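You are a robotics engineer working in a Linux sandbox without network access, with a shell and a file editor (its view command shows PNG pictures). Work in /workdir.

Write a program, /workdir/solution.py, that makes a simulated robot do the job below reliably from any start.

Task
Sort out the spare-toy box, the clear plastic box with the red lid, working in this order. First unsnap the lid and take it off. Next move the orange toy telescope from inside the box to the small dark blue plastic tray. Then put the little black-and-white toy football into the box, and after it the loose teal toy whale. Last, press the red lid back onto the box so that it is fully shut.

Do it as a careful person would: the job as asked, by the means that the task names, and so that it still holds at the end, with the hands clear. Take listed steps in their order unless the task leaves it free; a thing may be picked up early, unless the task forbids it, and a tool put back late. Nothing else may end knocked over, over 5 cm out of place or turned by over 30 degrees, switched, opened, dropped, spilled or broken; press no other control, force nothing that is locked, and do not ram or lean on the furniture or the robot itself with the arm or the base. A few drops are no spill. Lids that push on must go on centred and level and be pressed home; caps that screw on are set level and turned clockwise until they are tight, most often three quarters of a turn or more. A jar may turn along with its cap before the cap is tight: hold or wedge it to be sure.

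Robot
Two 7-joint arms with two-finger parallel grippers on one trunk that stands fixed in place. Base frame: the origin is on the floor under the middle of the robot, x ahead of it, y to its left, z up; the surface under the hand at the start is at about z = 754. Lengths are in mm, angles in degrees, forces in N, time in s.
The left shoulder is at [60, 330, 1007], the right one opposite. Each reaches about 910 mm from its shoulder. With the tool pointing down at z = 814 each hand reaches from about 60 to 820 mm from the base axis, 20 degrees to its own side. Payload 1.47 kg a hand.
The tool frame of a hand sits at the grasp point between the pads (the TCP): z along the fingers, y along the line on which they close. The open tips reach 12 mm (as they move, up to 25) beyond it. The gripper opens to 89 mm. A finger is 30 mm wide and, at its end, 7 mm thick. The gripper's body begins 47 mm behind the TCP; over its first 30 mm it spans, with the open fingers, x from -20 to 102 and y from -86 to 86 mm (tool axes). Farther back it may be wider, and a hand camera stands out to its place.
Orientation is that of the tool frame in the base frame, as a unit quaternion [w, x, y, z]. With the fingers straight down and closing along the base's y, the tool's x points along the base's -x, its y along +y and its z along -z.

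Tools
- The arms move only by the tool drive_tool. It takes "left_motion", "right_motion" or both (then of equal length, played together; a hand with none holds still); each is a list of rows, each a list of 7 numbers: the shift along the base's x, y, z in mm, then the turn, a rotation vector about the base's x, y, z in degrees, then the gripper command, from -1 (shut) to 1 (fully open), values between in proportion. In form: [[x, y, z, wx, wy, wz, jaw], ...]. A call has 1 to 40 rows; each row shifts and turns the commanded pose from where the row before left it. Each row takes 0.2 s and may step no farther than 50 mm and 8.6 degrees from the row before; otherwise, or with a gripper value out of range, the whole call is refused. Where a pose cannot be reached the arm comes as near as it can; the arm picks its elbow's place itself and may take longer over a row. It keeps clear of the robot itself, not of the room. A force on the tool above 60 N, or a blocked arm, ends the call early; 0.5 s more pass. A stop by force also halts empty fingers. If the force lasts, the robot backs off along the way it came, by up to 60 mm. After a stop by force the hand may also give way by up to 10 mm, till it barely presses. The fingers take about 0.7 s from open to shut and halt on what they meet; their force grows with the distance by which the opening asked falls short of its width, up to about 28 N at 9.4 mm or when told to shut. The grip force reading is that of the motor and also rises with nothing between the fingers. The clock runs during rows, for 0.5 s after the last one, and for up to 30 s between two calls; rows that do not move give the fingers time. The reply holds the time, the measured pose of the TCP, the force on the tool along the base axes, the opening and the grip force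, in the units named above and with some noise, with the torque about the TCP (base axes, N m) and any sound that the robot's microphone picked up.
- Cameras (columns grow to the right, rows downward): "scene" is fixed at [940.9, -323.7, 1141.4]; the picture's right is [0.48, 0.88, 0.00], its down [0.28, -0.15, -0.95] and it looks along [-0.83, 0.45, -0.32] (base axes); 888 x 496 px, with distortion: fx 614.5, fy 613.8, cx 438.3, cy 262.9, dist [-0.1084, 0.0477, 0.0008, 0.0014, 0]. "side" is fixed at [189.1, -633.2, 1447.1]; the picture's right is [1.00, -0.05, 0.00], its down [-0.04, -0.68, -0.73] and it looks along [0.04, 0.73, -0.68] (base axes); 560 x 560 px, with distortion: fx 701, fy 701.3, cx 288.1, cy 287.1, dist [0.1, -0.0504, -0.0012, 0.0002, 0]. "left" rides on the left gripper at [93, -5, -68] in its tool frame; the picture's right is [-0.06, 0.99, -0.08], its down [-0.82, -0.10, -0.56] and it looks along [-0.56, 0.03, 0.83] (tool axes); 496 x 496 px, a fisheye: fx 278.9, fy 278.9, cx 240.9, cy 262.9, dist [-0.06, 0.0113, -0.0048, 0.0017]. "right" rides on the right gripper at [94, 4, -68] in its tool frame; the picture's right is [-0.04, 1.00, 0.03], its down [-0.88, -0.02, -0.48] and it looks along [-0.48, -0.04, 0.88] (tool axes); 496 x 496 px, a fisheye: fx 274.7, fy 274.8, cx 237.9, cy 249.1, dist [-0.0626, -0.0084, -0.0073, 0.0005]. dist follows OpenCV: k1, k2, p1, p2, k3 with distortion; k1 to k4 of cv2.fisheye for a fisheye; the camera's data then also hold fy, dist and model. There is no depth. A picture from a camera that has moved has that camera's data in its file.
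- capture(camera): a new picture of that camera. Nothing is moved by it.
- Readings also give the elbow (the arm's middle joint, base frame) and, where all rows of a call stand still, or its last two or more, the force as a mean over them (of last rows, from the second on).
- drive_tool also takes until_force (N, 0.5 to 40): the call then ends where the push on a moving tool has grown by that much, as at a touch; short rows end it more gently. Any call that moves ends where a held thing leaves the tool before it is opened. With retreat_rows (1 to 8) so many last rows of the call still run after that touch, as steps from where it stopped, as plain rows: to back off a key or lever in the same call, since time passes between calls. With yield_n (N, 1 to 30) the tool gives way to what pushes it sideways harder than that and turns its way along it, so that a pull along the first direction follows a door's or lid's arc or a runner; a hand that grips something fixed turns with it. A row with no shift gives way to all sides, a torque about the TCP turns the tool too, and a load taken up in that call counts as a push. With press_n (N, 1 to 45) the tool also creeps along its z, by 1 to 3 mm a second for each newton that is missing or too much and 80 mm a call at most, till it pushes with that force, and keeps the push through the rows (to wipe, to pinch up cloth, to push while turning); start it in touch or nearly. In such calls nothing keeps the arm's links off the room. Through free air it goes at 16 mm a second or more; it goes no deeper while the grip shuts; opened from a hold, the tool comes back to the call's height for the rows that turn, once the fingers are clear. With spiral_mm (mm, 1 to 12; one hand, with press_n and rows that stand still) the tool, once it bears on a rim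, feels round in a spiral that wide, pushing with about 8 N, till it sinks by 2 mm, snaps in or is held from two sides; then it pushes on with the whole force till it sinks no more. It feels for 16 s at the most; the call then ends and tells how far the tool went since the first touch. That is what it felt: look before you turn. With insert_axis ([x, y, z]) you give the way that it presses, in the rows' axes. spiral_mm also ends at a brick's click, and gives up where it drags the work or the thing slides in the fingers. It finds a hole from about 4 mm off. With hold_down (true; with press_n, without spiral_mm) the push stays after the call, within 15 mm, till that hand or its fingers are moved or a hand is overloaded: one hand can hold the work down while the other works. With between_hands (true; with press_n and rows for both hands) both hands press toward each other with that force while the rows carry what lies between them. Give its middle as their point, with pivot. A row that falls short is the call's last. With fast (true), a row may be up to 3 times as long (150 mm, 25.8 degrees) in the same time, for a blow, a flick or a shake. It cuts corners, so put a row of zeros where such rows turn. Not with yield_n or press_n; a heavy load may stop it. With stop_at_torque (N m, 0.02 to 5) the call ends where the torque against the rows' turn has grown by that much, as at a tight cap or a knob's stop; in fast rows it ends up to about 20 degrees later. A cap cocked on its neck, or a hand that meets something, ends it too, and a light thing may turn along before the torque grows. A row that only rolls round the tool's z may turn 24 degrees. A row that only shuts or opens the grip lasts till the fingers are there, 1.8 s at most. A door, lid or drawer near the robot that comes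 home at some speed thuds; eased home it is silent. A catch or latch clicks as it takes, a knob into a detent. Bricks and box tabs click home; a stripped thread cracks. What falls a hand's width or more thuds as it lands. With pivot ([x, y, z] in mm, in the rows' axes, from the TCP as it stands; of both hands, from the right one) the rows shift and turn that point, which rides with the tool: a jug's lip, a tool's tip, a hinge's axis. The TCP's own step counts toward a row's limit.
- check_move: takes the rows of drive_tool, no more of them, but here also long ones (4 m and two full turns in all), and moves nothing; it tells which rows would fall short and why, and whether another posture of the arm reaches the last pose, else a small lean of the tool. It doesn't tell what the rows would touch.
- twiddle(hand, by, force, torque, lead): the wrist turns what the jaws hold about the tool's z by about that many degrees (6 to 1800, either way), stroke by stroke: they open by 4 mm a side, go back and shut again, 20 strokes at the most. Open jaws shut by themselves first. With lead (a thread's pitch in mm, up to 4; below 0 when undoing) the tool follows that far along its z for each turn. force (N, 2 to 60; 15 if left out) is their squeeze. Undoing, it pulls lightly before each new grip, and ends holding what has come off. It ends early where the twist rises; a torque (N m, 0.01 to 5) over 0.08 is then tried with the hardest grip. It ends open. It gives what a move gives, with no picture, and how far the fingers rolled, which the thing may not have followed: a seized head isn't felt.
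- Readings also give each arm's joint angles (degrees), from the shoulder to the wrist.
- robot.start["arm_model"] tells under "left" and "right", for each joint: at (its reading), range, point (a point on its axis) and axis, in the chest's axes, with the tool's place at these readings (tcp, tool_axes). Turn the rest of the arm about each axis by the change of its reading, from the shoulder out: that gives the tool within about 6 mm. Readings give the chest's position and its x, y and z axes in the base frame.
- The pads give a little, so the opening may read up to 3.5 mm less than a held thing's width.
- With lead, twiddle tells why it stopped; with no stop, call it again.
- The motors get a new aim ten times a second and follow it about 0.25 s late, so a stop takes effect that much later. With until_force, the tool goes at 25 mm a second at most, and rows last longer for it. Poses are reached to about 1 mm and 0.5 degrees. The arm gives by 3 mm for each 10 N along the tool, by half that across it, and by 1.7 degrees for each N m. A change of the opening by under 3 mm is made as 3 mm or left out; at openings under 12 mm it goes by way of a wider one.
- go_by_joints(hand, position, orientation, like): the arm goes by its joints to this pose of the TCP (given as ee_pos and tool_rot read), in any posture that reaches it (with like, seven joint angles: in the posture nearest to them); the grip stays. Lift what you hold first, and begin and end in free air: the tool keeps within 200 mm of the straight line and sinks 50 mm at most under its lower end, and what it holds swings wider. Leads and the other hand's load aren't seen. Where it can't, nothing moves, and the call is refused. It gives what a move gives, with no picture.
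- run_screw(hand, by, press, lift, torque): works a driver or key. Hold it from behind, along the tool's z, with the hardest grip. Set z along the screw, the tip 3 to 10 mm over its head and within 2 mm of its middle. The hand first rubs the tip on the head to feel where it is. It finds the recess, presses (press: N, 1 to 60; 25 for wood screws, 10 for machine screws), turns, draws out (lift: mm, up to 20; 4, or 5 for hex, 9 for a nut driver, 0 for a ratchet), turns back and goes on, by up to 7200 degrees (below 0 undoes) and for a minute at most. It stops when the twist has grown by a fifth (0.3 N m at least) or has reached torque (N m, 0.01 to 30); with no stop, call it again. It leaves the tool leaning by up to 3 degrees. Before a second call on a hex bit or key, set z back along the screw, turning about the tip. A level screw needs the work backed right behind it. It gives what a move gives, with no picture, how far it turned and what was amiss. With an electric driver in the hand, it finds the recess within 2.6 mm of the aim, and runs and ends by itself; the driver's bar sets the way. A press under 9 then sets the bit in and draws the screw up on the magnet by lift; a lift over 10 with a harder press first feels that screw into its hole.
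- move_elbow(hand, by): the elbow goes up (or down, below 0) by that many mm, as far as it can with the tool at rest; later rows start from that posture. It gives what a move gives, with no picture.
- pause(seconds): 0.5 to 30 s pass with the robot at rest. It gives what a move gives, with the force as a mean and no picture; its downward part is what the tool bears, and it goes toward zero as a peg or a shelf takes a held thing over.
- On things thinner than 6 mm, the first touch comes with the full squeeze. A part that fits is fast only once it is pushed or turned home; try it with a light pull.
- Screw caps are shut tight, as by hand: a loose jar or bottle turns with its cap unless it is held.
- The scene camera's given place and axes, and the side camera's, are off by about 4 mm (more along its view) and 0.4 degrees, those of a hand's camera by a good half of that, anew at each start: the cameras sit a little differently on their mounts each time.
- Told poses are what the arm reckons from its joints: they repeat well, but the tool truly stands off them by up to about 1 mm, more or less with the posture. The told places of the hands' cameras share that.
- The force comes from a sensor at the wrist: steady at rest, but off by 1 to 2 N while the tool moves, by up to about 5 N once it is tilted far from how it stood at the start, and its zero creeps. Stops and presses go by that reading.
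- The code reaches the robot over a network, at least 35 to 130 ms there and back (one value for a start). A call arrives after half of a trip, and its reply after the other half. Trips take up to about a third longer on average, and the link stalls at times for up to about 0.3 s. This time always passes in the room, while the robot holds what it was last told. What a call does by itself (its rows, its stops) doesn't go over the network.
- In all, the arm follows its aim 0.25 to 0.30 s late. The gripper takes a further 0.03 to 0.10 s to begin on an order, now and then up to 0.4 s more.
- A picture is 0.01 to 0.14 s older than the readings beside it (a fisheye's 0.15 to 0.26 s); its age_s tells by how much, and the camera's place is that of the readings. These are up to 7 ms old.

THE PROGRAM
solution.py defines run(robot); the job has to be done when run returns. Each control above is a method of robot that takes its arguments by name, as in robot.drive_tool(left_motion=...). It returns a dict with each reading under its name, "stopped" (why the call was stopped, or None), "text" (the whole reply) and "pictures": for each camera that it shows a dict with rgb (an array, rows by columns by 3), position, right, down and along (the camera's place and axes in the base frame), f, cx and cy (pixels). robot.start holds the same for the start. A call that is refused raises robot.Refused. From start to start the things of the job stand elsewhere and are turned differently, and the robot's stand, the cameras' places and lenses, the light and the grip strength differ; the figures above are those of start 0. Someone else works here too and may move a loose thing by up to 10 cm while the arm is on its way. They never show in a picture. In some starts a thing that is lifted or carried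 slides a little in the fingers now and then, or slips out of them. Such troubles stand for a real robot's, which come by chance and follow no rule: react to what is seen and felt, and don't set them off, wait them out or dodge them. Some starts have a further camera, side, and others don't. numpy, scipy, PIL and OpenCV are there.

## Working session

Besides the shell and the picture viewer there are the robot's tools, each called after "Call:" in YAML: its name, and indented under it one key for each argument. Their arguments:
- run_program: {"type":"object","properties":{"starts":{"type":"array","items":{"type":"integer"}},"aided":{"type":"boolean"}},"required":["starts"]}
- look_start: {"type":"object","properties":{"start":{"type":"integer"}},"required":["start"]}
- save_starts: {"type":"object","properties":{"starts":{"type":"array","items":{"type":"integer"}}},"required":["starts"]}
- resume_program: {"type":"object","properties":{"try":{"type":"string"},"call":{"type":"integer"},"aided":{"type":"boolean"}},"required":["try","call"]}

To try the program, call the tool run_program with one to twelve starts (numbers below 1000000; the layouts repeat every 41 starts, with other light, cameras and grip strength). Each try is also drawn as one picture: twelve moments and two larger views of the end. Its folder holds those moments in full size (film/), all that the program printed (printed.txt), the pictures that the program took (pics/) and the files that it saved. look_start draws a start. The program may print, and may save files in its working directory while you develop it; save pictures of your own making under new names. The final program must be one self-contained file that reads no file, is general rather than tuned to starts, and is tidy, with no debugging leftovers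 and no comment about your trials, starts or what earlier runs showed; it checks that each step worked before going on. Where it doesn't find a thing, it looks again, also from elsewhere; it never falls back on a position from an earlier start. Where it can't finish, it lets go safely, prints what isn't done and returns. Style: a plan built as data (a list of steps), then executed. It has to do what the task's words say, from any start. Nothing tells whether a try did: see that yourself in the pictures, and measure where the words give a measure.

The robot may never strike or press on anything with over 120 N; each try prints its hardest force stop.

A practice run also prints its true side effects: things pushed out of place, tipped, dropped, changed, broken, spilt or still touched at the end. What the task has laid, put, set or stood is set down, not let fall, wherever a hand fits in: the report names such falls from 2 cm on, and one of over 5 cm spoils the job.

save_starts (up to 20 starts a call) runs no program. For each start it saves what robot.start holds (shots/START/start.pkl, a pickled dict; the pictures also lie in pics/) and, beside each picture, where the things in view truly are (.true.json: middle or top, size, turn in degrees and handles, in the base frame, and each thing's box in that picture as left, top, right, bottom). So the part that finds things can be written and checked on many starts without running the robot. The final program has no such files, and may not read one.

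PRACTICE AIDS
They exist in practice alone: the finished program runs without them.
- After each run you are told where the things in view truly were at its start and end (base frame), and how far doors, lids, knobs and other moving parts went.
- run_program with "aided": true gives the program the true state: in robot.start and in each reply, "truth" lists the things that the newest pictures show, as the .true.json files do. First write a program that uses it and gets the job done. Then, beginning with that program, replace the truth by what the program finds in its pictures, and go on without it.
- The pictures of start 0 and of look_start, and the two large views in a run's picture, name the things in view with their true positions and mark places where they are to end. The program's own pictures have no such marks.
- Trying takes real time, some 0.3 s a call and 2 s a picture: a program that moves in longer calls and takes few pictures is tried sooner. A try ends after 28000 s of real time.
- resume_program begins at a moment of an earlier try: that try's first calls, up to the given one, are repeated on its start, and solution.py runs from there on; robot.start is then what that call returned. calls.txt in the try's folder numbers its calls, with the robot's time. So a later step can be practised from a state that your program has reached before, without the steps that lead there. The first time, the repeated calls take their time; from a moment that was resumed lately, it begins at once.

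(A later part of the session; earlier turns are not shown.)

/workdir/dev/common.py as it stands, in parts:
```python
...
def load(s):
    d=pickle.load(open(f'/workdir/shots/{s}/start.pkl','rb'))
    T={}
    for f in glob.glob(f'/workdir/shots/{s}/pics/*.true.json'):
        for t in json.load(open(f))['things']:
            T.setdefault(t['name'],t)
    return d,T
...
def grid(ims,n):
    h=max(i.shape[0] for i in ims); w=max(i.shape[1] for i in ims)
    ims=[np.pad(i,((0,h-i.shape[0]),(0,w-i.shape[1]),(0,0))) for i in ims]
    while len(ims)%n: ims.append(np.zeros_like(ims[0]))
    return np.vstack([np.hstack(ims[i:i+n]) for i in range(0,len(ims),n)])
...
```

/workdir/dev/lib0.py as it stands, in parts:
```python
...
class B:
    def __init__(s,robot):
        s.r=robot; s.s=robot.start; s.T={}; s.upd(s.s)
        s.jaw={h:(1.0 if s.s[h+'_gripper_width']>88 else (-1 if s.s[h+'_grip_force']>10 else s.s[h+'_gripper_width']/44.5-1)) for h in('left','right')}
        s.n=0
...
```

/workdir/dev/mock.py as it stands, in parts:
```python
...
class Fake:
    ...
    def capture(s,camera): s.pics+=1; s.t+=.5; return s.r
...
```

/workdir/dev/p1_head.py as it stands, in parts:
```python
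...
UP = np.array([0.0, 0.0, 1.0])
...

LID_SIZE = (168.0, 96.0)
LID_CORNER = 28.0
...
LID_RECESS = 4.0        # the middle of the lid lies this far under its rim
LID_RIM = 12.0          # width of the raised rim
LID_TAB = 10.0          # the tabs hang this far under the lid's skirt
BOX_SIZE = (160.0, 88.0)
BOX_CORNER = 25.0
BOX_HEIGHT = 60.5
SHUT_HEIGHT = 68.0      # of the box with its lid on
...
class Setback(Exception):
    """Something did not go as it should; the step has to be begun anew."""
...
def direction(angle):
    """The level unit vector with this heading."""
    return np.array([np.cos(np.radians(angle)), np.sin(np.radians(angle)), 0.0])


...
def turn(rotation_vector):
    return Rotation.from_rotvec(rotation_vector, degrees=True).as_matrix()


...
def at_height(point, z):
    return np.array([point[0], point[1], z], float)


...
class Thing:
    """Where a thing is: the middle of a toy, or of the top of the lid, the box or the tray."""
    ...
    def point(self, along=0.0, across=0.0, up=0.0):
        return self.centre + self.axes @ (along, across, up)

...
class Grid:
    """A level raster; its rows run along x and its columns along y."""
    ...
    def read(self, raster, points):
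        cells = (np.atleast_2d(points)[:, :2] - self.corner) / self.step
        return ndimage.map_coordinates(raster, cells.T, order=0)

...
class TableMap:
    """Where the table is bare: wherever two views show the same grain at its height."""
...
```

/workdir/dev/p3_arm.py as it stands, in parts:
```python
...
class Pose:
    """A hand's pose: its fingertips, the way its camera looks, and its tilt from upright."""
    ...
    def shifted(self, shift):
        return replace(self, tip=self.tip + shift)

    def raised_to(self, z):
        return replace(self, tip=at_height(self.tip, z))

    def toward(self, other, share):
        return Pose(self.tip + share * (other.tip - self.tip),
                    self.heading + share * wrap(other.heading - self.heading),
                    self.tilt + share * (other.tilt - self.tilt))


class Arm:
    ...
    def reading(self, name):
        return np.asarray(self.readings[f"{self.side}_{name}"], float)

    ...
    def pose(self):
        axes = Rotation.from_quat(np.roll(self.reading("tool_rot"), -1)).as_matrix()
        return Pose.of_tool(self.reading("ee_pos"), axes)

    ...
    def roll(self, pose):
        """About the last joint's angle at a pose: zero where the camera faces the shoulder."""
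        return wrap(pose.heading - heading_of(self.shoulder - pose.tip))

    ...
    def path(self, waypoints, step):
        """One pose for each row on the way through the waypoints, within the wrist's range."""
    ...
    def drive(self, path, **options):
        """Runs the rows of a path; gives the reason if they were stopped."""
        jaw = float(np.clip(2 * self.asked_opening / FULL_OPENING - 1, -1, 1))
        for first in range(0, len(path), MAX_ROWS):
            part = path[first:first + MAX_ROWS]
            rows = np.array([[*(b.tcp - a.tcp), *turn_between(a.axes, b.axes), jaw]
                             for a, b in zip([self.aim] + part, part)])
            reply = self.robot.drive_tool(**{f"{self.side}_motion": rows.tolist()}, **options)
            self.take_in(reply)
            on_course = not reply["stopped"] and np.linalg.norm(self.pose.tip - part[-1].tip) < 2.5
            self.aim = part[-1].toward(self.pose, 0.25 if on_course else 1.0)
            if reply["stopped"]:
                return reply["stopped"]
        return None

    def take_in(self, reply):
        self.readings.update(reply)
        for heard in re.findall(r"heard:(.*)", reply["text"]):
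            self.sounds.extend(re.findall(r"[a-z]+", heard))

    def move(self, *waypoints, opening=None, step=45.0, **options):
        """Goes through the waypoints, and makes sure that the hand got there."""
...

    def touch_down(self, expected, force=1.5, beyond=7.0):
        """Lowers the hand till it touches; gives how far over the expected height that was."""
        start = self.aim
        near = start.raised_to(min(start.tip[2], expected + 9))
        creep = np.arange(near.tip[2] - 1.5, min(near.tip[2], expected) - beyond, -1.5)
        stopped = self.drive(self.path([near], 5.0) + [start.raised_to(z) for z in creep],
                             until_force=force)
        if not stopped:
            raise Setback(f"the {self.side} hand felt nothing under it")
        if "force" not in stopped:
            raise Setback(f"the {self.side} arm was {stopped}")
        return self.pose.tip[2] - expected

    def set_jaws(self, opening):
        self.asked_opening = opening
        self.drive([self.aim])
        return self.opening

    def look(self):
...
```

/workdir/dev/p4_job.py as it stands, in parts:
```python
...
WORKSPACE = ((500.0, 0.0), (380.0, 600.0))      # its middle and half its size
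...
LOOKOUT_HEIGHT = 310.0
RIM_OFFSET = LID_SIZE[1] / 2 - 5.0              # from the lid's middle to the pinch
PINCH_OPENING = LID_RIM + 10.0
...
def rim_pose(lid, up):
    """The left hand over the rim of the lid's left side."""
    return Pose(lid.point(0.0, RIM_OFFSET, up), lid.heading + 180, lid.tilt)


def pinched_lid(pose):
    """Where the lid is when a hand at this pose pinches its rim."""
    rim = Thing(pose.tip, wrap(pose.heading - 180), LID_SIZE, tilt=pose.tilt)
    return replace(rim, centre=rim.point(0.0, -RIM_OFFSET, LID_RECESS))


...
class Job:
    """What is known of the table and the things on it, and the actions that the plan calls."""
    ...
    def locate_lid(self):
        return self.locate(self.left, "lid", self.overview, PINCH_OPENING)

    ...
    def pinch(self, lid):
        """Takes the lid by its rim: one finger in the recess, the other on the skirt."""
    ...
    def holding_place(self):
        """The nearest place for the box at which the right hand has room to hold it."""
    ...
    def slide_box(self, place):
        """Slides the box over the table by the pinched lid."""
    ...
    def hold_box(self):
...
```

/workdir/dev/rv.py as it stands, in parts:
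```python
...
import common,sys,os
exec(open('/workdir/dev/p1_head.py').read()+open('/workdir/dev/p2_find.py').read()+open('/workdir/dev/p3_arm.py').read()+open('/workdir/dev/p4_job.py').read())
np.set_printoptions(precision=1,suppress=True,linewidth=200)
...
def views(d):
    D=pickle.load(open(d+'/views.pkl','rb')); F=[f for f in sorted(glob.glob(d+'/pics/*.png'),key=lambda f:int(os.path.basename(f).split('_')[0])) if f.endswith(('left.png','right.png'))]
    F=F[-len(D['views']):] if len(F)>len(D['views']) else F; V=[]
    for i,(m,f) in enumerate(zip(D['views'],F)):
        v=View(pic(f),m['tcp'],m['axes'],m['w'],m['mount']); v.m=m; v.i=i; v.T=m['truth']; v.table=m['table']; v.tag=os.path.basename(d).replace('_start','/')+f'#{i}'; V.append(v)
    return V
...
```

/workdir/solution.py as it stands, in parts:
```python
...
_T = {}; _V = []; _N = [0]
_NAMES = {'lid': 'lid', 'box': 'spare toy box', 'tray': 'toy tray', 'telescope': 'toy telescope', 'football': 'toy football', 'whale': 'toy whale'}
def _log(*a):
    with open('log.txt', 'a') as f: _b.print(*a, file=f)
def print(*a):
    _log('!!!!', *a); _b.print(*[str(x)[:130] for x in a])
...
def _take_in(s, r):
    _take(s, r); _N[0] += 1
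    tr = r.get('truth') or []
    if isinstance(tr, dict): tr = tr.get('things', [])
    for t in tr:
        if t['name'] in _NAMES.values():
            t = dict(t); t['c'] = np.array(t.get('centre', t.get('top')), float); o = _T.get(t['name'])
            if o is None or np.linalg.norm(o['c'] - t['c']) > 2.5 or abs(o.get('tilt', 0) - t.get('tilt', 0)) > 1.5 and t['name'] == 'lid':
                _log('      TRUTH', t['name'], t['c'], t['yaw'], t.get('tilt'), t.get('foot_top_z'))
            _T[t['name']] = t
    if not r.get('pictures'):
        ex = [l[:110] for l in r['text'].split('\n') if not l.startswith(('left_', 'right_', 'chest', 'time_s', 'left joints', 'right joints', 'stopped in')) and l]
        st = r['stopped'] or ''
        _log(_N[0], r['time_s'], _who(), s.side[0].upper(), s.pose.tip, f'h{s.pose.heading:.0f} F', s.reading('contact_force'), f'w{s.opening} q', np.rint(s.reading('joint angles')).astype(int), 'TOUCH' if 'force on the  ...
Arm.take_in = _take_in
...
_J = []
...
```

View /workdir/dev/a.png

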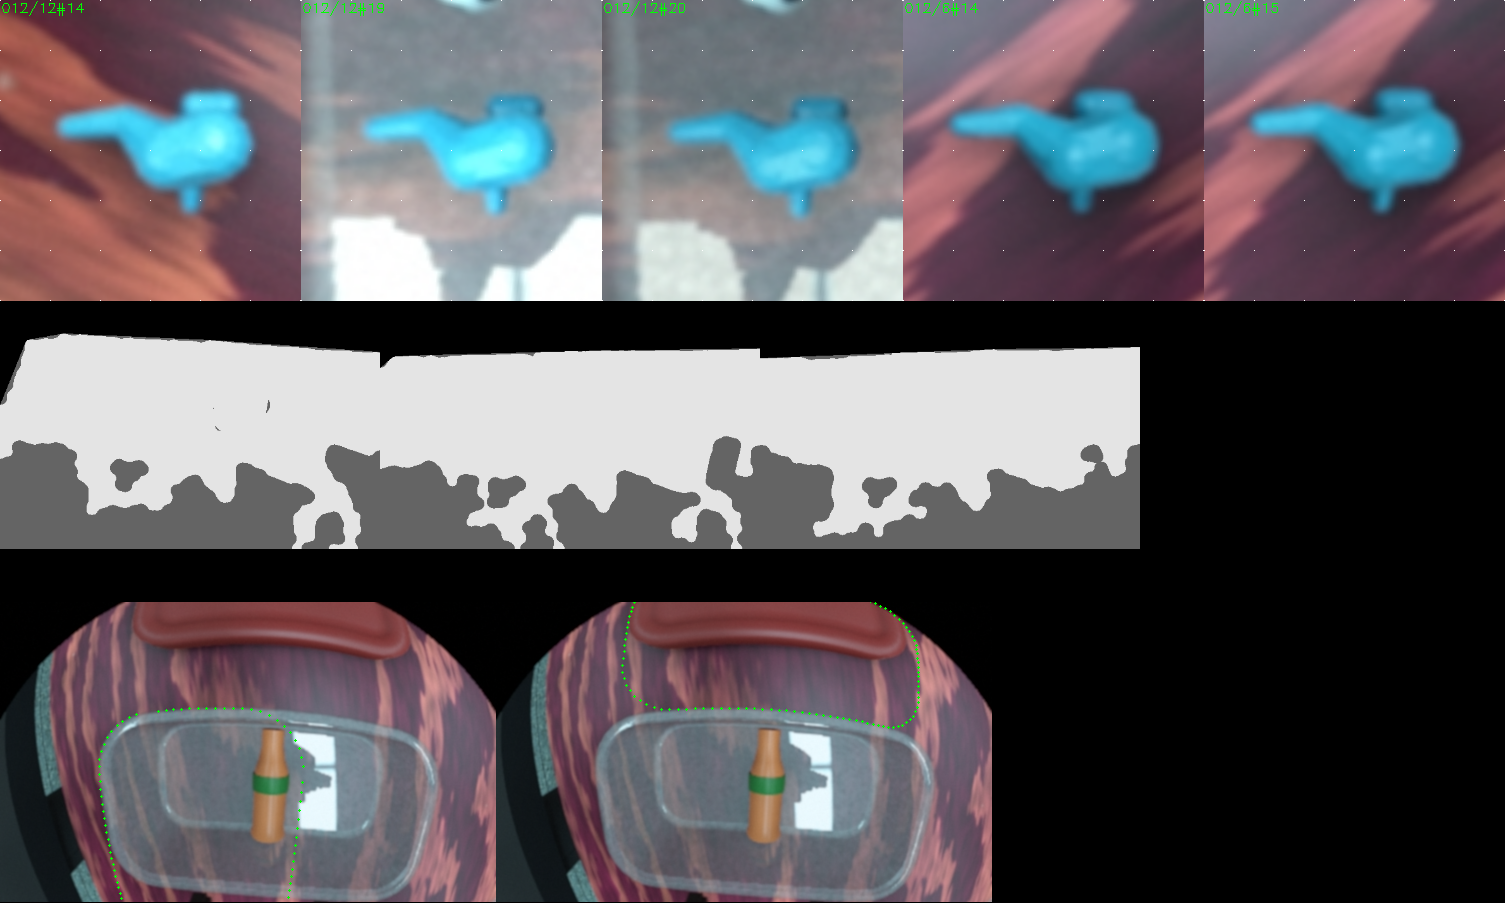

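```bash
cd /workdir/dev && python3 - <<'E'
s=open('p3_arm.py').read()
old=s[s.index("            on_course = "):s.index("            if reply[\"stopped\"]:\n")]
s=s.replace(old,'''            self.aim = self.pose if reply["stopped"] else self.likely_aim(part[-1])
''')
s=s.replace('''    def take_in(self''','''    def likely_aim(self, asked):
        """The pose that the next rows count from: the one asked for, unless that was too far."""
        if np.linalg.norm(self.pose.tip - asked.tip) < 2.5:
            return asked.toward(self.pose, 0.2)
        return asked if np.linalg.norm(self.reading("contact_force")) > 4 else self.pose

    def take_in(self''')
old=s[s.index("    def touch_down("):s.index("    def set_jaws")]
s=s.replace(old,'''    def feel(self, path, force):
        """Follows a path till the hand meets something; tells whether it did."""
        stopped = self.drive(path, until_force=force)
        if stopped and "force" not in stopped:
            raise Setback(f"the {self.side} arm was {stopped}")
        return bool(stopped)

    def touch_down(self, expected, force=1.5, beyond=7.0):
        """Lowers the hand till it touches; gives how far over the expected height that was.

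        An early touch counts only if it is felt twice, since motion disturbs the force reading.
        """
        start, last = self.aim, np.inf
        while True:
            z = self.aim.tip[2]
            near = min(z - 1.5, expected + 9)
            levels = np.r_[np.arange(z - 3, near, -4.5), np.arange(near, expected - beyond, -1.5)]
            if not self.feel([start.raised_to(level) for level in levels], force):
                raise Setback(f"the {self.side} hand felt nothing under it")
            over = self.pose.tip[2] - expected
            if over < 3 or over > last - 1.5:
                return over
            last = over

''')
open('p3_arm.py','w').write(s)
s=open('p1_head.py').read()
s=s.replace("LID_SIZE = (168.0, 96.0)","LID_SIZE = (170.0, 97.5)").replace("BOX_SIZE = (160.0, 88.0)","BOX_SIZE = (162.0, 89.5)")
open('p1_head.py','w').write(s)
s=open('p4_job.py').read()
s=s.replace("RIM_OFFSET = LID_SIZE[1] / 2 - 5.0              #","RIM_OFFSET = (LID_SIZE[1] - LID_RIM) / 2        #")
open('p4_job.py','w').write(s)
E
cat > mkres.py <<'E'
# usage: mkres.py script.py RUNDIR:VIEW ...   -> solution.py with embedded states, keyed by order
import sys,pickle,base64,zlib,subprocess,re,numpy as np
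from common import load
st=[]
for a in sys.argv[2:]:
    r,i=a.split(':'); D=pickle.load(open(f'../runs/{r}/views.pkl','rb')); m=D['views'][int(i)]; print(a,'resume at call',m['n'])
    st.append(dict(m=m,map=D['map'],key=a))
open('res.py','w').write('''
import base64,zlib
_ST=_pk.loads(zlib.decompress(base64.b64decode(%r)))
def restore(robot):
    e=min(_ST,key=lambda e:np.linalg.norm(e['m']['tcp']-robot.start[e['m']['side']+'_ee_pos'])); m=e['m']
    if 'arm_model' not in robot.start: robot.start['arm_model']={'left':{'point':[[60,330,0]]},'right':{'point':[[60,-330,0]]}}
    J=Job(robot); _J[:]=[J]; J.table=m['table']; J.things={k:Thing(**v) for k,v in m['things'].items()}; _T.update(m['truth'])
    J.arms[m['side']].mount[:]=m['mount']; J.key=e['key']
    J.map=TableMap.__new__(TableMap); J.map.grid=Grid(*WORKSPACE,2.)
    for k,v in e['map'].items(): setattr(J.map,k,np.unpackbits(v)[:np.prod(J.map.grid.shape)].reshape(J.map.grid.shape)>0)
    J.calibrate=lambda *a:J.table
    return J
def tr(*N):
    for n in N or ('box','lid'):
        t=_T[_NAMES[n]]; _log('      T',n,t['c'],t['yaw'],t.get('tilt'),t.get('foot_top_z'))
'''%base64.b64encode(zlib.compress(pickle.dumps(st)))+open(sys.argv[1]).read())
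subprocess.run(['./mk','res.py'])
E
cat > x1.py <<'E'
def run(robot):
    J=restore(robot); {'012_start20':unsnap,'012_start12':hook,'012_start6':whale}[J.key.split(':')[0]](J)
def unsnap(J):
    L,R=J.left,J.right
    lid=J.locate_lid(); lid=replace(lid,tilt=np.zeros(3))
    J.pinch(lid); lid=pinched_lid(L.pose); J.table=lid.centre[2]-SHUT_HEIGHT
    J.things['box']=Thing(at_height(lid.centre,J.table+BOX_HEIGHT),lid.heading,BOX_SIZE)
    J.slide_box(J.holding_place()); u=direction(J.things['box'].heading); g=L.aim
    L.set_jaws(22); L.move(g.shifted(12*UP)); L.move(g.shifted(12*UP-40*u)); L.touch_down(g.tip[2],2.); L.move(L.aim.shifted(-.7*UP)); L.set_jaws(0)
    try: J.hold_box()
    finally: J.robot.capture(camera='scene'); R.look()
    for i in range(16):
        st=L.drive(L.path([L.aim.shifted(1.5*UP)],1.))
        _log('    TL',L.reading('torque')*100,'FR',R.reading('contact_force'),R.reading('torque')*100,R.opening,R.reading('grip_force'),L.reading('grip_force')); tr('box')
        if st or 'pop' in J.sounds: break
    J.robot.capture(camera='scene'); L.look()
def hook(J):
    L=J.left; J.lid_shut=False; J.held[L]='lid'; box=J.things['box']
    seat=Thing(at_height(box.centre,J.table+SHUT_HEIGHT+1),box.heading,LID_SIZE)
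    for du,dv,da in [(0,0,0),(1.5,1.5,0),(-1.5,-1.5,0),(0,0,1.5),(0,2.5,0),(0,-1,-1.5)]:
        _log('CASE',du,dv,da)
        s=replace(seat,centre=seat.point(du,dv),heading=seat.heading+da); u=direction(s.heading); hinge=s.point(-81,0,-8.5)
        def at(th,back,up):
            t=-th*direction(s.heading+90)
            return rim_pose(replace(s,centre=hinge+turn(t)@(s.centre-hinge)-back*u+up*UP,tilt=t),-LID_RECESS)
        L.move(at(8,7,24),step=10)
        L.feel(L.path([at(8,7,12)],4)+[at(8,7,z) for z in np.arange(10.5,4.4,-1.5)],1.5); _log('   T',L.reading('torque')*100); tr()
        L.drive(L.path([at(8,-2,4.5)],1.5)); tr()
        L.feel([at(th,-2+.5*(8-th)/8,2+2.5*th/8) for th in np.arange(7,-.1,-1)]+[at(0,-1.5,z) for z in np.arange(1,-6,-1.)],2.5); _log('   T',L.reading('torque')*100,'proud',L.pose.tip[2]-J.table-64); tr()
        ok=L.pose.tip[2]-J.table-64<3
        if ok:
            l=pinched_lid(L.pose); seat=replace(seat,centre=at_height(l.centre,seat.centre[2]),heading=l.heading)
        L.move(L.aim.raised_to(J.table+92),step=8)
def whale(J):
    R=J.right; J.lid_shut=False
    for rel,along,lat,op,up in [(90,7,2,38,1),(90,7,-3,38,1),(82,7,-3,38,0),(90,7,2,38,0),(98,4,-3,38,.5),(5,1,-3,54,2.5),(-8,3,-3,54,2.5),(15,-1,-3,54,2.5)]:
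        R.look(); t=_T['toy whale']; _log('CASE',rel,along,lat,up); h=t['yaw']+rel
        if abs(R.roll(Pose(t['c'],h)))>100: h+=180
        p=Pose(at_height(t['c']+along*direction(t['yaw']+90)+lat*direction(t['yaw']),J.table+22),h)
        R.move(p,opening=op); R.touch_down(J.table,beyond=9)
        if up: R.move(R.aim.shifted(up*UP))
        R.set_jaws(0); tr('whale')
        if R.drive(R.path([p,p.shifted((0,-60,0)),p],30)): continue
        tr('whale'); R.touch_down(J.table+1); R.set_jaws(R.opening+12); R.move(p.shifted(15*UP))
E
grep -n "LOOK" ../runs/012_start12/log.txt | sed -n '26,31p'; python3 mkres.py x1.py 012_start20:5 012_start12:27 012_start6:14
```

```text
209:123 LOOK #25 left
213:126 LOOK #26 left
223:133 LOOK #27 left
233:139 LOOK #28 left
242:146 LOOK #29 left
250:153 LOOK #30 left
1280 full.py
012_start20:5 resume at call 11
012_start12:27 resume at call 133
012_start6:14 resume at call 68
```

Call:
resume_program:
  try: "012_start20"
  call: 11
  aided: true

```text
start 20: the program ran to its end; ended at 71 s after 29 calls; force stops 0; side effects: spares box is still touched; spares box/cap is still touched; picture: runs/013_start20/film.png
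truly, at the start (base frame, mm): spare toy box middle [432.0, 127.0, 777.0], turned -172.0 degrees; toy telescope middle [432.0, 127.0, 761.0], turned 98.0 degrees; toy tray top [350.0, -16.0, 751.0], turned -97.0 degrees; toy football middle [461.0, -244.0, 756.0], turned -30.0 degrees; spares box top [432.0, 127.0, 751.0], turned -172.0 degrees; toy whale middle [488.0, -114.0, 755.0], turned -4.0 degrees; lid middle [432.0, 127.0, 806.0], turned -172.0 degrees; small tray middle [350.0, -16.0, 761.0], turned -97.0 degrees; flask cup middle [704.0, -315.0, 979.0], turned 114.0 degrees; wrapped card stack middle [739.0, 190.0, 778.0], turned -107.0 degrees; wrapped card stack middle [731.0, 269.0, 778.0], turned 163.0 degrees; vacuum flask middle [704.0, -315.0, 874.0], turned 114.0 degrees; wrapped card stack middle [738.0, 189.0, 770.0], turned -106.0 degrees; wrapped card stack middle [731.0, 268.0, 770.0], turned 164.0 degrees; ink-stained blank top left dust flap middle [551.0, 465.0, 748.0], turned to -0.0 degrees (shut -30.0, open 110.0)
truly, at the end (base frame, mm): spare toy box middle [433.0, 155.0, 779.0], turned -171.0 degrees; toy telescope middle [433.0, 155.0, 762.0], turned 99.0 degrees; toy tray top [350.0, -16.0, 751.0], turned -97.0 degrees; toy football middle [461.0, -244.0, 756.0], turned -30.0 degrees; spares box top [433.0, 154.0, 753.0], turned -171.0 degrees; toy whale middle [488.0, -114.0, 755.0], turned -4.0 degrees; lid middle [432.0, 156.0, 816.0], turned -171.0 degrees; small tray middle [350.0, -16.0, 761.0], turned -97.0 degrees; wrapped card stack middle [730.0, 270.0, 778.0], turned 163.0 degrees; wrapped card stack middle [739.0, 188.0, 778.0], turned -110.0 degrees; wrapped card stack middle [730.0, 269.0, 770.0], turned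 165.0 degrees; wrapped card stack middle [739.0, 186.0, 770.0], turned -109.0 degrees; wrapped card stack middle [730.0, 271.0, 761.0], turned 163.0 degrees; wrapped card stack middle [739.0, 186.0, 761.0], turned -110.0 degrees; wrapped card stack middle [730.0, 270.0, 753.0], turned 164.0 degrees; wrapped card stack middle [739.0, 184.0, 753.0], turned -110.0 degrees
truly, parts that move: ink-stained blank top left dust flap turns from -30 (shut) to 110 (open) degrees: -0 at the start, -0 to -0 on the way, -0 at the end; ink-stained blank top lid tab turns from 0 (shut) to 90 (open) degrees: 0 at the start, 0 to 0 on the way, 0 at the end; ink-stained blank front panel turns from 1 (shut) to 179 (open) degrees: 3 at the start, 3 to 3 on the way, 3 at the end; ink-stained blank top lid turns from 0 (shut) to 100 (open) degrees: 90 at the start, 90 to 90 on the way, 90 at the end
```

Call:
resume_program:
  try: "012_start12"
  call: 133
  aided: true

```text
start 12: the program ran to its end; ended at 305 s after 30 calls; force stops 0; side effects: none; picture: runs/014_start12/film.png
truly, at the start (base frame, mm): spare toy box middle [412.0, 164.0, 780.0], turned 170.0 degrees; toy telescope middle [412.0, 164.0, 764.0], turned 80.0 degrees; toy tray top [403.0, -178.0, 754.0], turned 168.0 degrees; toy football middle [363.0, 49.0, 758.0], turned -143.0 degrees; spares box top [412.0, 164.0, 754.0], turned 170.0 degrees; toy whale middle [422.0, -64.0, 758.0], turned -157.0 degrees; lid middle [412.0, 164.0, 809.0], turned 170.0 degrees; small tray middle [403.0, -178.0, 762.0], turned 168.0 degrees; ink-stained blank top lid tab middle [585.0, 434.0, 750.0], turned to 0.0 degrees (shut 0.0, open 90.0); ink-stained blank top right dust flap middle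 [569.0, 457.0, 752.0], turned to 0.0 degrees (shut -30.0, open 110.0); ink-stained blank top lid middle [590.0, 447.0, 750.0], turned to 90.0 degrees (shut 0.0, open 100.0); ink-stained blank top left dust flap middle [629.0, 437.0, 751.0], turned to -0.0 degrees (shut -30.0, open 110.0); ink-stained blank side panel middle [585.0, 505.0, 752.0], turned to 3.0 degrees (shut 3.0, open 90.0); wrapped card stack middle [717.0, 272.0, 781.0], turned 159.0 degrees; wrapped card stack middle [716.0, 271.0, 773.0], turned 160.0 degrees; ink-stained blank front panel middle [624.0, 492.0, 752.0], turned to 3.0 degrees (shut 1.0, open 179.0)
truly, at the end (base frame, mm): spare toy box middle [411.0, 160.0, 780.0], turned 178.0 degrees; toy telescope middle [411.0, -180.0, 764.0], turned -12.0 degrees; toy tray top [403.0, -178.0, 754.0], turned 168.0 degrees; toy football middle [376.0, 160.0, 762.0], turned 126.0 degrees; spares box top [411.0, 160.0, 754.0], turned 178.0 degrees; toy whale middle [442.0, 150.0, 761.0], turned -13.0 degrees; lid middle [411.0, 164.0, 816.0], turned 177.0 degrees; ink-stained blank top lid tab middle [585.0, 434.0, 750.0], turned to 0.0 degrees (shut 0.0, open 90.0); wrapped card stack middle [717.0, 193.0, 781.0], turned -112.0 degrees; wrapped card stack middle [717.0, 192.0, 773.0], turned -111.0 degrees; wrapped card stack middle [717.0, 193.0, 764.0], turned -112.0 degrees; ink-stained blank top right dust flap middle [569.0, 457.0, 752.0], turned to 0.0 degrees (shut -30.0, open 110.0); wrapped card stack middle [717.0, 272.0, 781.0], turned 159.0 degrees; wrapped card stack middle [717.0, 192.0, 756.0], turned -111.0 degrees; wrapped card stack middle [716.0, 271.0, 773.0], turned 160.0 degrees; ink-stained blank top lid middle [590.0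, 447.0, 750.0], turned to 90.0 degrees (shut 0.0, open 100.0)
truly, parts that move: ink-stained blank top lid tab turns from 0 (shut) to 90 (open) degrees: 0 at the start, 0 to 0 on the way, 0 at the end; ink-stained blank top right dust flap turns from -30 (shut) to 110 (open) degrees: 0 at the start, 0 to 0 on the way, 0 at the end; ink-stained blank top lid turns from 0 (shut) to 100 (open) degrees: 90 at the start, 90 to 90 on the way, 90 at the end; ink-stained blank top left dust flap turns from -30 (shut) to 110 (open) degrees: -0 at the start, -0 to -0 on the way, -0 at the end; ink-stained blank side panel turns from 3 (shut) to 90 (open) degrees: 3 at the start, 3 to 3 on the way, 3 at the end; ink-stained blank front panel turns from 1 (shut) to 179 (open) degrees: 3 at the start, 3 to 3 on the way, 3 at the end; ink-stained blank bottom right dust flap turns from -30 (shut) to 110 (open) degrees: 0 at the start, 0 to 0 on the way, 0 at the end; ink-stained blank bottom flap turns from 0 (shut) to 100 (open) degrees: 90 at the start, 90 to 90 on the way, 90 at the end
```

Call:
resume_program:
  try: "012_start6"
  call: 68
  aided: true

```text
start 6: the program ran to its end; ended at 254 s after 70 calls; force stops 0; side effects: none; picture: runs/015_start6/film.png
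truly, at the start (base frame, mm): spare toy box middle [442.0, 119.0, 789.0], turned 173.0 degrees; toy telescope middle [442.0, 119.0, 773.0], turned 83.0 degrees; toy tray top [360.0, -126.0, 763.0], turned 166.0 degrees; toy football middle [412.0, -257.0, 767.0], turned -27.0 degrees; spares box top [442.0, 119.0, 763.0], turned 173.0 degrees; toy whale middle [517.0, -102.0, 766.0], turned 149.0 degrees; lid middle [442.0, 119.0, 818.0], turned 173.0 degrees; small tray middle [360.0, -126.0, 771.0], turned 166.0 degrees; ink-stained blank top left dust flap middle [596.0, 405.0, 760.0], turned to -0.0 degrees (shut -30.0, open 110.0); ink-stained blank top lid tab middle [566.0, 437.0, 759.0], turned to 0.0 degrees (shut 0.0, open 90.0); wrapped card stack middle [730.0, 250.0, 792.0], turned 164.0 degrees; wrapped card stack middle [738.0, 170.0, 792.0], turned -107.0 degrees; wrapped card stack middle [730.0, 249.0, 783.0], turned 165.0 degrees; ink-stained blank top lid middle [579.0, 442.0, 759.0], turned to 90.0 degrees (shut 0.0, open 100.0); wrapped card stack middle [738.0, 169.0, 783.0], turned -106.0 degrees; wrapped card stack middle [730.0, 250.0, 774.0], turned 164.0 degrees
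truly, at the end (base frame, mm): spare toy box middle [442.0, 117.0, 789.0], turned 173.0 degrees; toy telescope middle [374.0, -129.0, 773.0], turned -15.0 degrees; toy tray top [360.0, -126.0, 763.0], turned 166.0 degrees; toy football middle [412.0, 120.0, 771.0], turned -79.0 degrees; spares box top [442.0, 117.0, 763.0], turned 173.0 degrees; toy whale middle [519.0, -106.0, 766.0], turned 144.0 degrees; small tray middle [360.0, -126.0, 771.0], turned 166.0 degrees; toy spade middle [737.0, -120.0, 762.0], turned 171.0 degrees; toy dinosaur middle [756.0, -126.0, 764.0], turned 101.0 degrees; toy bear middle [741.0, -7.0, 766.0], turned -132.0 degrees; toy fish middle [756.0, -41.0, 766.0], turned -63.0 degrees; toy bear middle [781.0, -116.0, 764.0], turned 141.0 degrees; toy horse middle [757.0, 11.0, 764.0], turned 136.0 degrees; bag of toys middle [766.0, -6.0, 765.0]; toy fish middle [772.0, -24.0, 766.0], turned 133.0 degrees; toy horse middle [798.0, -137.0, 763.0], turned -69.0 degrees
truly, parts that move: ink-stained blank top left dust flap turns from -30 (shut) to 110 (open) degrees: -0 at the start, -0 to -0 on the way, -0 at the end; ink-stained blank top lid tab turns from 0 (shut) to 90 (open) degrees: 0 at the start, 0 to 0 on the way, 0 at the end; ink-stained blank top lid turns from 0 (shut) to 100 (open) degrees: 90 at the start, 90 to 90 on the way, 90 at the end; ink-stained blank top right dust flap turns from -30 (shut) to 110 (open) degrees: 0 at the start, 0 to 0 on the way, 0 at the end; ink-stained blank barcode panel turns from 1 (shut) to 179 (open) degrees: 3 at the start, 3 to 3 on the way, 3 at the end; ink-stained blank front panel turns from 1 (shut) to 179 (open) degrees: 3 at the start, 3 to 3 on the way, 3 at the end; ink-stained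 blank side panel turns from 3 (shut) to 90 (open) degrees: 3 at the start, 3 to 3 on the way, 3 at the end
```

```bash
cd /workdir/dev; ./lg 013 20 | grep -v "LOOK\|TRUTH" | tail -n +14 | cut -c1-130; echo; ./lg 014 12 | grep -v "LOOK\|TRUTH" | cut -c1-120 | sed 's/^[0-9]* [0-9.]* //' | tr '\n' ' ' | sed 's/CASE/\nCASE/g; s/ L \[/\n L [/g; s/ 0 \[750, 811\]//g; s/ w12//g'; echo;  ./lg 015 6 | grep -v "LOOK\|TRUTH" | grep -B1 "CASE\| T whale\|LOST" | grep -v "^--" | sed 's/^[0-9]* [0-9.]* //' | tr '\n' ' ' | sed 's/CASE/\nCASE/g'
```

```text
14 48.2 unsnap L [385.8 192.2 811] h-172 F [0 0.2 1.9] w22 
15 49.3 unsnap L [385.8 192.4 811.2] h-171 F [0.4 -0.4 2.3] w12 
16 52.3 travel<hold_box R [365.2 -14.3 847] h-171 F [0.3 0.1 0.2] w88.8 
17 56 hold_box<unsnap R [344.1 142.9 846.8] h-172 F [-1.8 1.9 2] w88.8 
18 60 hold_box<unsnap R [344.6 143 761.6] h-172 F [-2.1 1.6 1.6] w88.8 
19 62.9 hold_box<unsnap R [397.4 150.2 761.8] h-172 F [-2.3 2 1.8] w88.8 
20 64.5 hold_box<unsnap R [397 150.3 761.9] h-172 F [-2.1 0.8 1.7] w78 
22 66.1 unsnap L [384.6 193.3 811.5] h-171 F [1.5 1 -1.1] w12 
 TL [7 1 6] FR [-3.5 0.9 2.1] [-10 9 -31] 78 25.7 25.7
 T box [432 155 779] -171 2 [747, 811]
23 67.2 unsnap L [385.8 192.9 812.4] h-171 F [1.3 2.3 -3.5] w12 
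 TL [11 -5 4] FR [-3.3 -0.2 4.5] [1 10 -28] 78 25.7 26.3
 T box [433 155 780] -171 2 [748, 812]
24 68.2 unsnap L [385.4 193.4 813.5] h-171 F [1.7 1.5 -4.6] w12 
 TL [12 -6 6] FR [-3.3 0.3 5.6] [5 12 -28] 78 25.9 26.1
 T box [432 156 781] -171 2 [749, 813]
25 69.3 unsnap L [385.2 193.2 814.7] h-171 F [2.4 2.9 -6.2] w12 
 TL [13 -9 6] FR [-4.2 -1 7] [19 6 -26] 78 25.6 26.1
 T box [432 156 782] -171 2 [750, 814]
26 70.5 unsnap L [385.9 192.9 818.8] h-171 F [0.5 1.1 -0.6] w12 heard: pop
 TL [0 -1 5] FR [-2.8 1.3 1.1] [-13 12 -35] 78 25.3 26
 T box [433 155 779] -171 2 [747, 811]


CASE 0 0 0
 L [405.1 203.4 850.5] h178 F [0.1 0 0.5] 
 L [404.2 203.1 831.6] h178 F [0.3 0 0.4]   T [-1 7 1]  T box [411 160 780] 178  T lid [411 164 816] 177 9 [799, 832]
 L [413.2 203.2 831.6] h178 F [-0.1 -0.3 0]   T box [411 160 780] 178  T lid [411 164 816] 177 9 [799, 832]
 L [414.5 203.7 816] h178 F [0.1 -0.2 1.1] TOUCH  T [2 4 1] proud 1.5217175496551363  T box [411 160 780] 178  T lid [411 164 816] 177 10 [799, 832]
 L [414.3 203.5 842.7] h178 F [0.3 0 0.3]  
CASE 1.5 1.5 0
 L [407.8 204.7 851.4] h178 F [0.1 0.3 0.4] 
 L [407.4 205.3 831.2] h178 F [0.3 -0.3 0.4]   T [3 7 1]  T box [411 160 780] 178  T lid [411 164 816] 177 9 [799, 832]
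 L [416.2 204.5 831.6] h178 F [0.3 -0.2 0.3]   T box [411 160 780] 178  T lid [411 164 816] 177 9 [799, 832]
 L [417.8 204.9 816] h178 F [0.1 0 1.1] TOUCH  T [0 8 2] proud 1.5208679039574236  T box [411 160 780] 178  T lid [411 164 816] 177 10 [799, 832]
 L [417.1 205.3 842.2] h178 F [0.2 -0.1 0.7]  
CASE -1.5 -1.5 0
 L [407.8 203.4 850.4] h178 F [0.1 0 0.3] 
 L [408 203.5 830.3] h178 F [0.3 -0.3 0.3]   T [3 9 1]  T box [411 160 780] 178  T lid [411 164 816] 177 9 [799, 832]
 L [416.3 203.8 830.7] h178 F [0.3 -0.1 0.3]   T box [411 160 780] 178  T lid [411 164 816] 177 9 [799, 832]
 L [418.3 204 816.1] h178 F [0.3 -0.4 1.3] TOUCH  T [8 10 0] proud 1.6209178894616798  T box [411 160 780] 178  T lid [411 164 816] 177 10 [799, 832]
 L [417.6 204.1 842.2] h178 F [0.3 -0.2 0.4]  
CASE 0 0 1.5
 L [407.9 203.9 850.7] h179 F [0.2 0 0.5] 
 L [408.5 203.6 830.9] h179 F [0.1 0 0.4]   T [-1 5 1]  T box [411 160 780] 178  T lid [411 164 816] 177 9 [799, 832]
 L [417.7 203.3 831.6] h179 F [0.2 -0.2 0.2]   T box [411 160 780] 178  T lid [411 164 816] 177 9 [799, 832]
 L [418.9 204.1 816] h179 F [0.4 -0.1 1.4] TOUCH  T [3 12 1] proud 1.5211178964576675  T box [411 160 780] 178  T lid [411 164 816] 177 10 [799, 832]
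 L [418.5 203.6 842.3] h179 F [0.5 -0.5 0.5]  
CASE 0 2.5 0
 L [410 206.6 850.8] h179 F [0.5 -0.2 0.1] 
 L [410.2 206.4 830.8] h179 F [0.3 0 0.5]   T [0 7 1]  T box [411 160 780] 178  T lid [411 164 816] 177 9 [799, 832]
 L [419.5 206.8 830.8] h179 F [0.6 -0.2 0.3]   T box [411 160 780] 178  T lid [411 164 816] 177 9 [799, 832]
 L [420.5 206.4 815.7] h179 F [0.1 0.2 1.2] TOUCH  T [-1 7 2] proud 1.220967900157575  T box [411 160 780] 178  T lid [411 164 816] 177 10 [799, 832]
 L [419.9 206.5 842.1] h179 F [0.2 0 0.3]  
CASE 0 -1 -1.5
 L [412.7 205.4 850.6] h178 F [0.2 0.2 0.2] 
 L [413.3 205.4 830.6] h178 F [0.4 -0.1 0.5]   T [0 11 1]  T box [411 160 780] 178  T lid [411 164 816] 177 9 [799, 832]
 L [422.1 205.1 830.8] h178 F [0.1 -0.3 0.4]   T box [411 160 780] 178  T lid [411 164 816] 177 9 [799, 832]
 L [422.7 206 815.7] h178 F [0.2 0 1.4] TOUCH  T [0 10 1] proud 1.2211178217345378  T box [411 160 780] 178  T lid [411 164 816] 177 10 [799, 832]
 L [422.6 205.6 842.2] h178 F [0.5 0.1 0.4]  

CASE 90 7 2 1 R [511.7 -106.2 759.5] h-121 F [-0.1 0.2 0.3] w24.9   T whale [516 -100 766] 148 0 [759, 774] R [511.7 -107.2 780.1] h-121 F [0 -0.1 0.2] w24.9   T whale [516 -101 787] 147 0 [780, 795] R [510.6 -107.3 795.5] h-121 F [-0.2 0.2 0.3] w36.4  
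CASE 90 7 -3 1 R [514.3 -108.6 759.3] h-123 F [-0.4 0.2 0.4] w24.9   T whale [519 -102 767] 147 2 [759, 775] R [514.9 -108.9 781] h-123 F [-0.1 0.1 0.2] w24.9   T whale [519 -102 788] 148 2 [780, 796] R [514.5 -108.5 795.8] h-123 F [0 0.1 0] w36.7  
CASE 82 7 -3 0 R [518 -109.9 759] h-130 F [0.7 -0.4 2.1] w25.5   T whale [522 -103 766] 147 0 [759, 774] R [517.4 -109.3 780.6] h-130 F [0.2 -0.1 0.3] w25.5   T whale [522 -103 788] 147 0 [780, 795] R [517.7 -109.3 795.4] h-130 F [-0.1 0.4 0.2] w37.2  
CASE 90 7 2 0 R [517.1 -107.7 759.4] h-123 F [0.3 -0.2 2.2] w24.9   T whale [521 -102 766] 146 0 [759, 774] R [516.8 -107.7 779.9] h-123 F [-0.1 -0.2 0.3] w24.9   T whale [520 -102 787] 147 0 [780, 795] R [516.3 -108 795.6] h-123 F [0.2 0.7 0.4] w36.7  
CASE 98 4 -3 0.5 R [520.5 -106.8 759.3] h-116 F [0.2 0.6 2.1] w24.4   T whale [523 -104 766] 146 0 [759, 774] R [520.1 -106.6 780.4] h-116 F [0 0.2 0.5] w24.4   T whale [523 -104 788] 145 0 [780, 795] R [519.9 -107.9 795.4] h-116 F [-0.3 0.1 0.2] w36.1  
CASE 5 1 -3 2.5 R [525.2 -105.9 758.4] h150 F [-0.1 0 0.4] w39.2   T whale [522 -104 766] 145 0 [759, 774] R [525.3 -107.1 780.5] h150 F [0 0.1 0.5] w39.2   T whale [522 -105 788] 145 0 [781, 796] R [524.7 -107 795.8] h150 F [-0.2 0 -0.1] w50.7  
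CASE -8 3 -3 2.5 R [522.4 -108.7 758.7] h137 F [0.1 -0.1 0.5] w39.5   T whale [520 -107 767] 142 6 [758, 776] R [522.3 -110.3 780.7] h137 F [0.3 -0.1 0.4] w39.5   T whale [520 -109 789] 143 6 [780, 798] R [522.1 -109.6 794.8] h137 F [-0.1 0.2 0.1] w51.5  
CASE 15 -1 -3 2.5 R [523.3 -108.3 758.3] h158 F [0 -0.1 1.1] w38.4   T whale [520 -106 766] 143 0 [759, 774] R [522.7 -107.8 780.4] h158 F [-0.1 -0.3 0] w38.4   T whale [519 -106 788] 144 0 [781, 796] 
```

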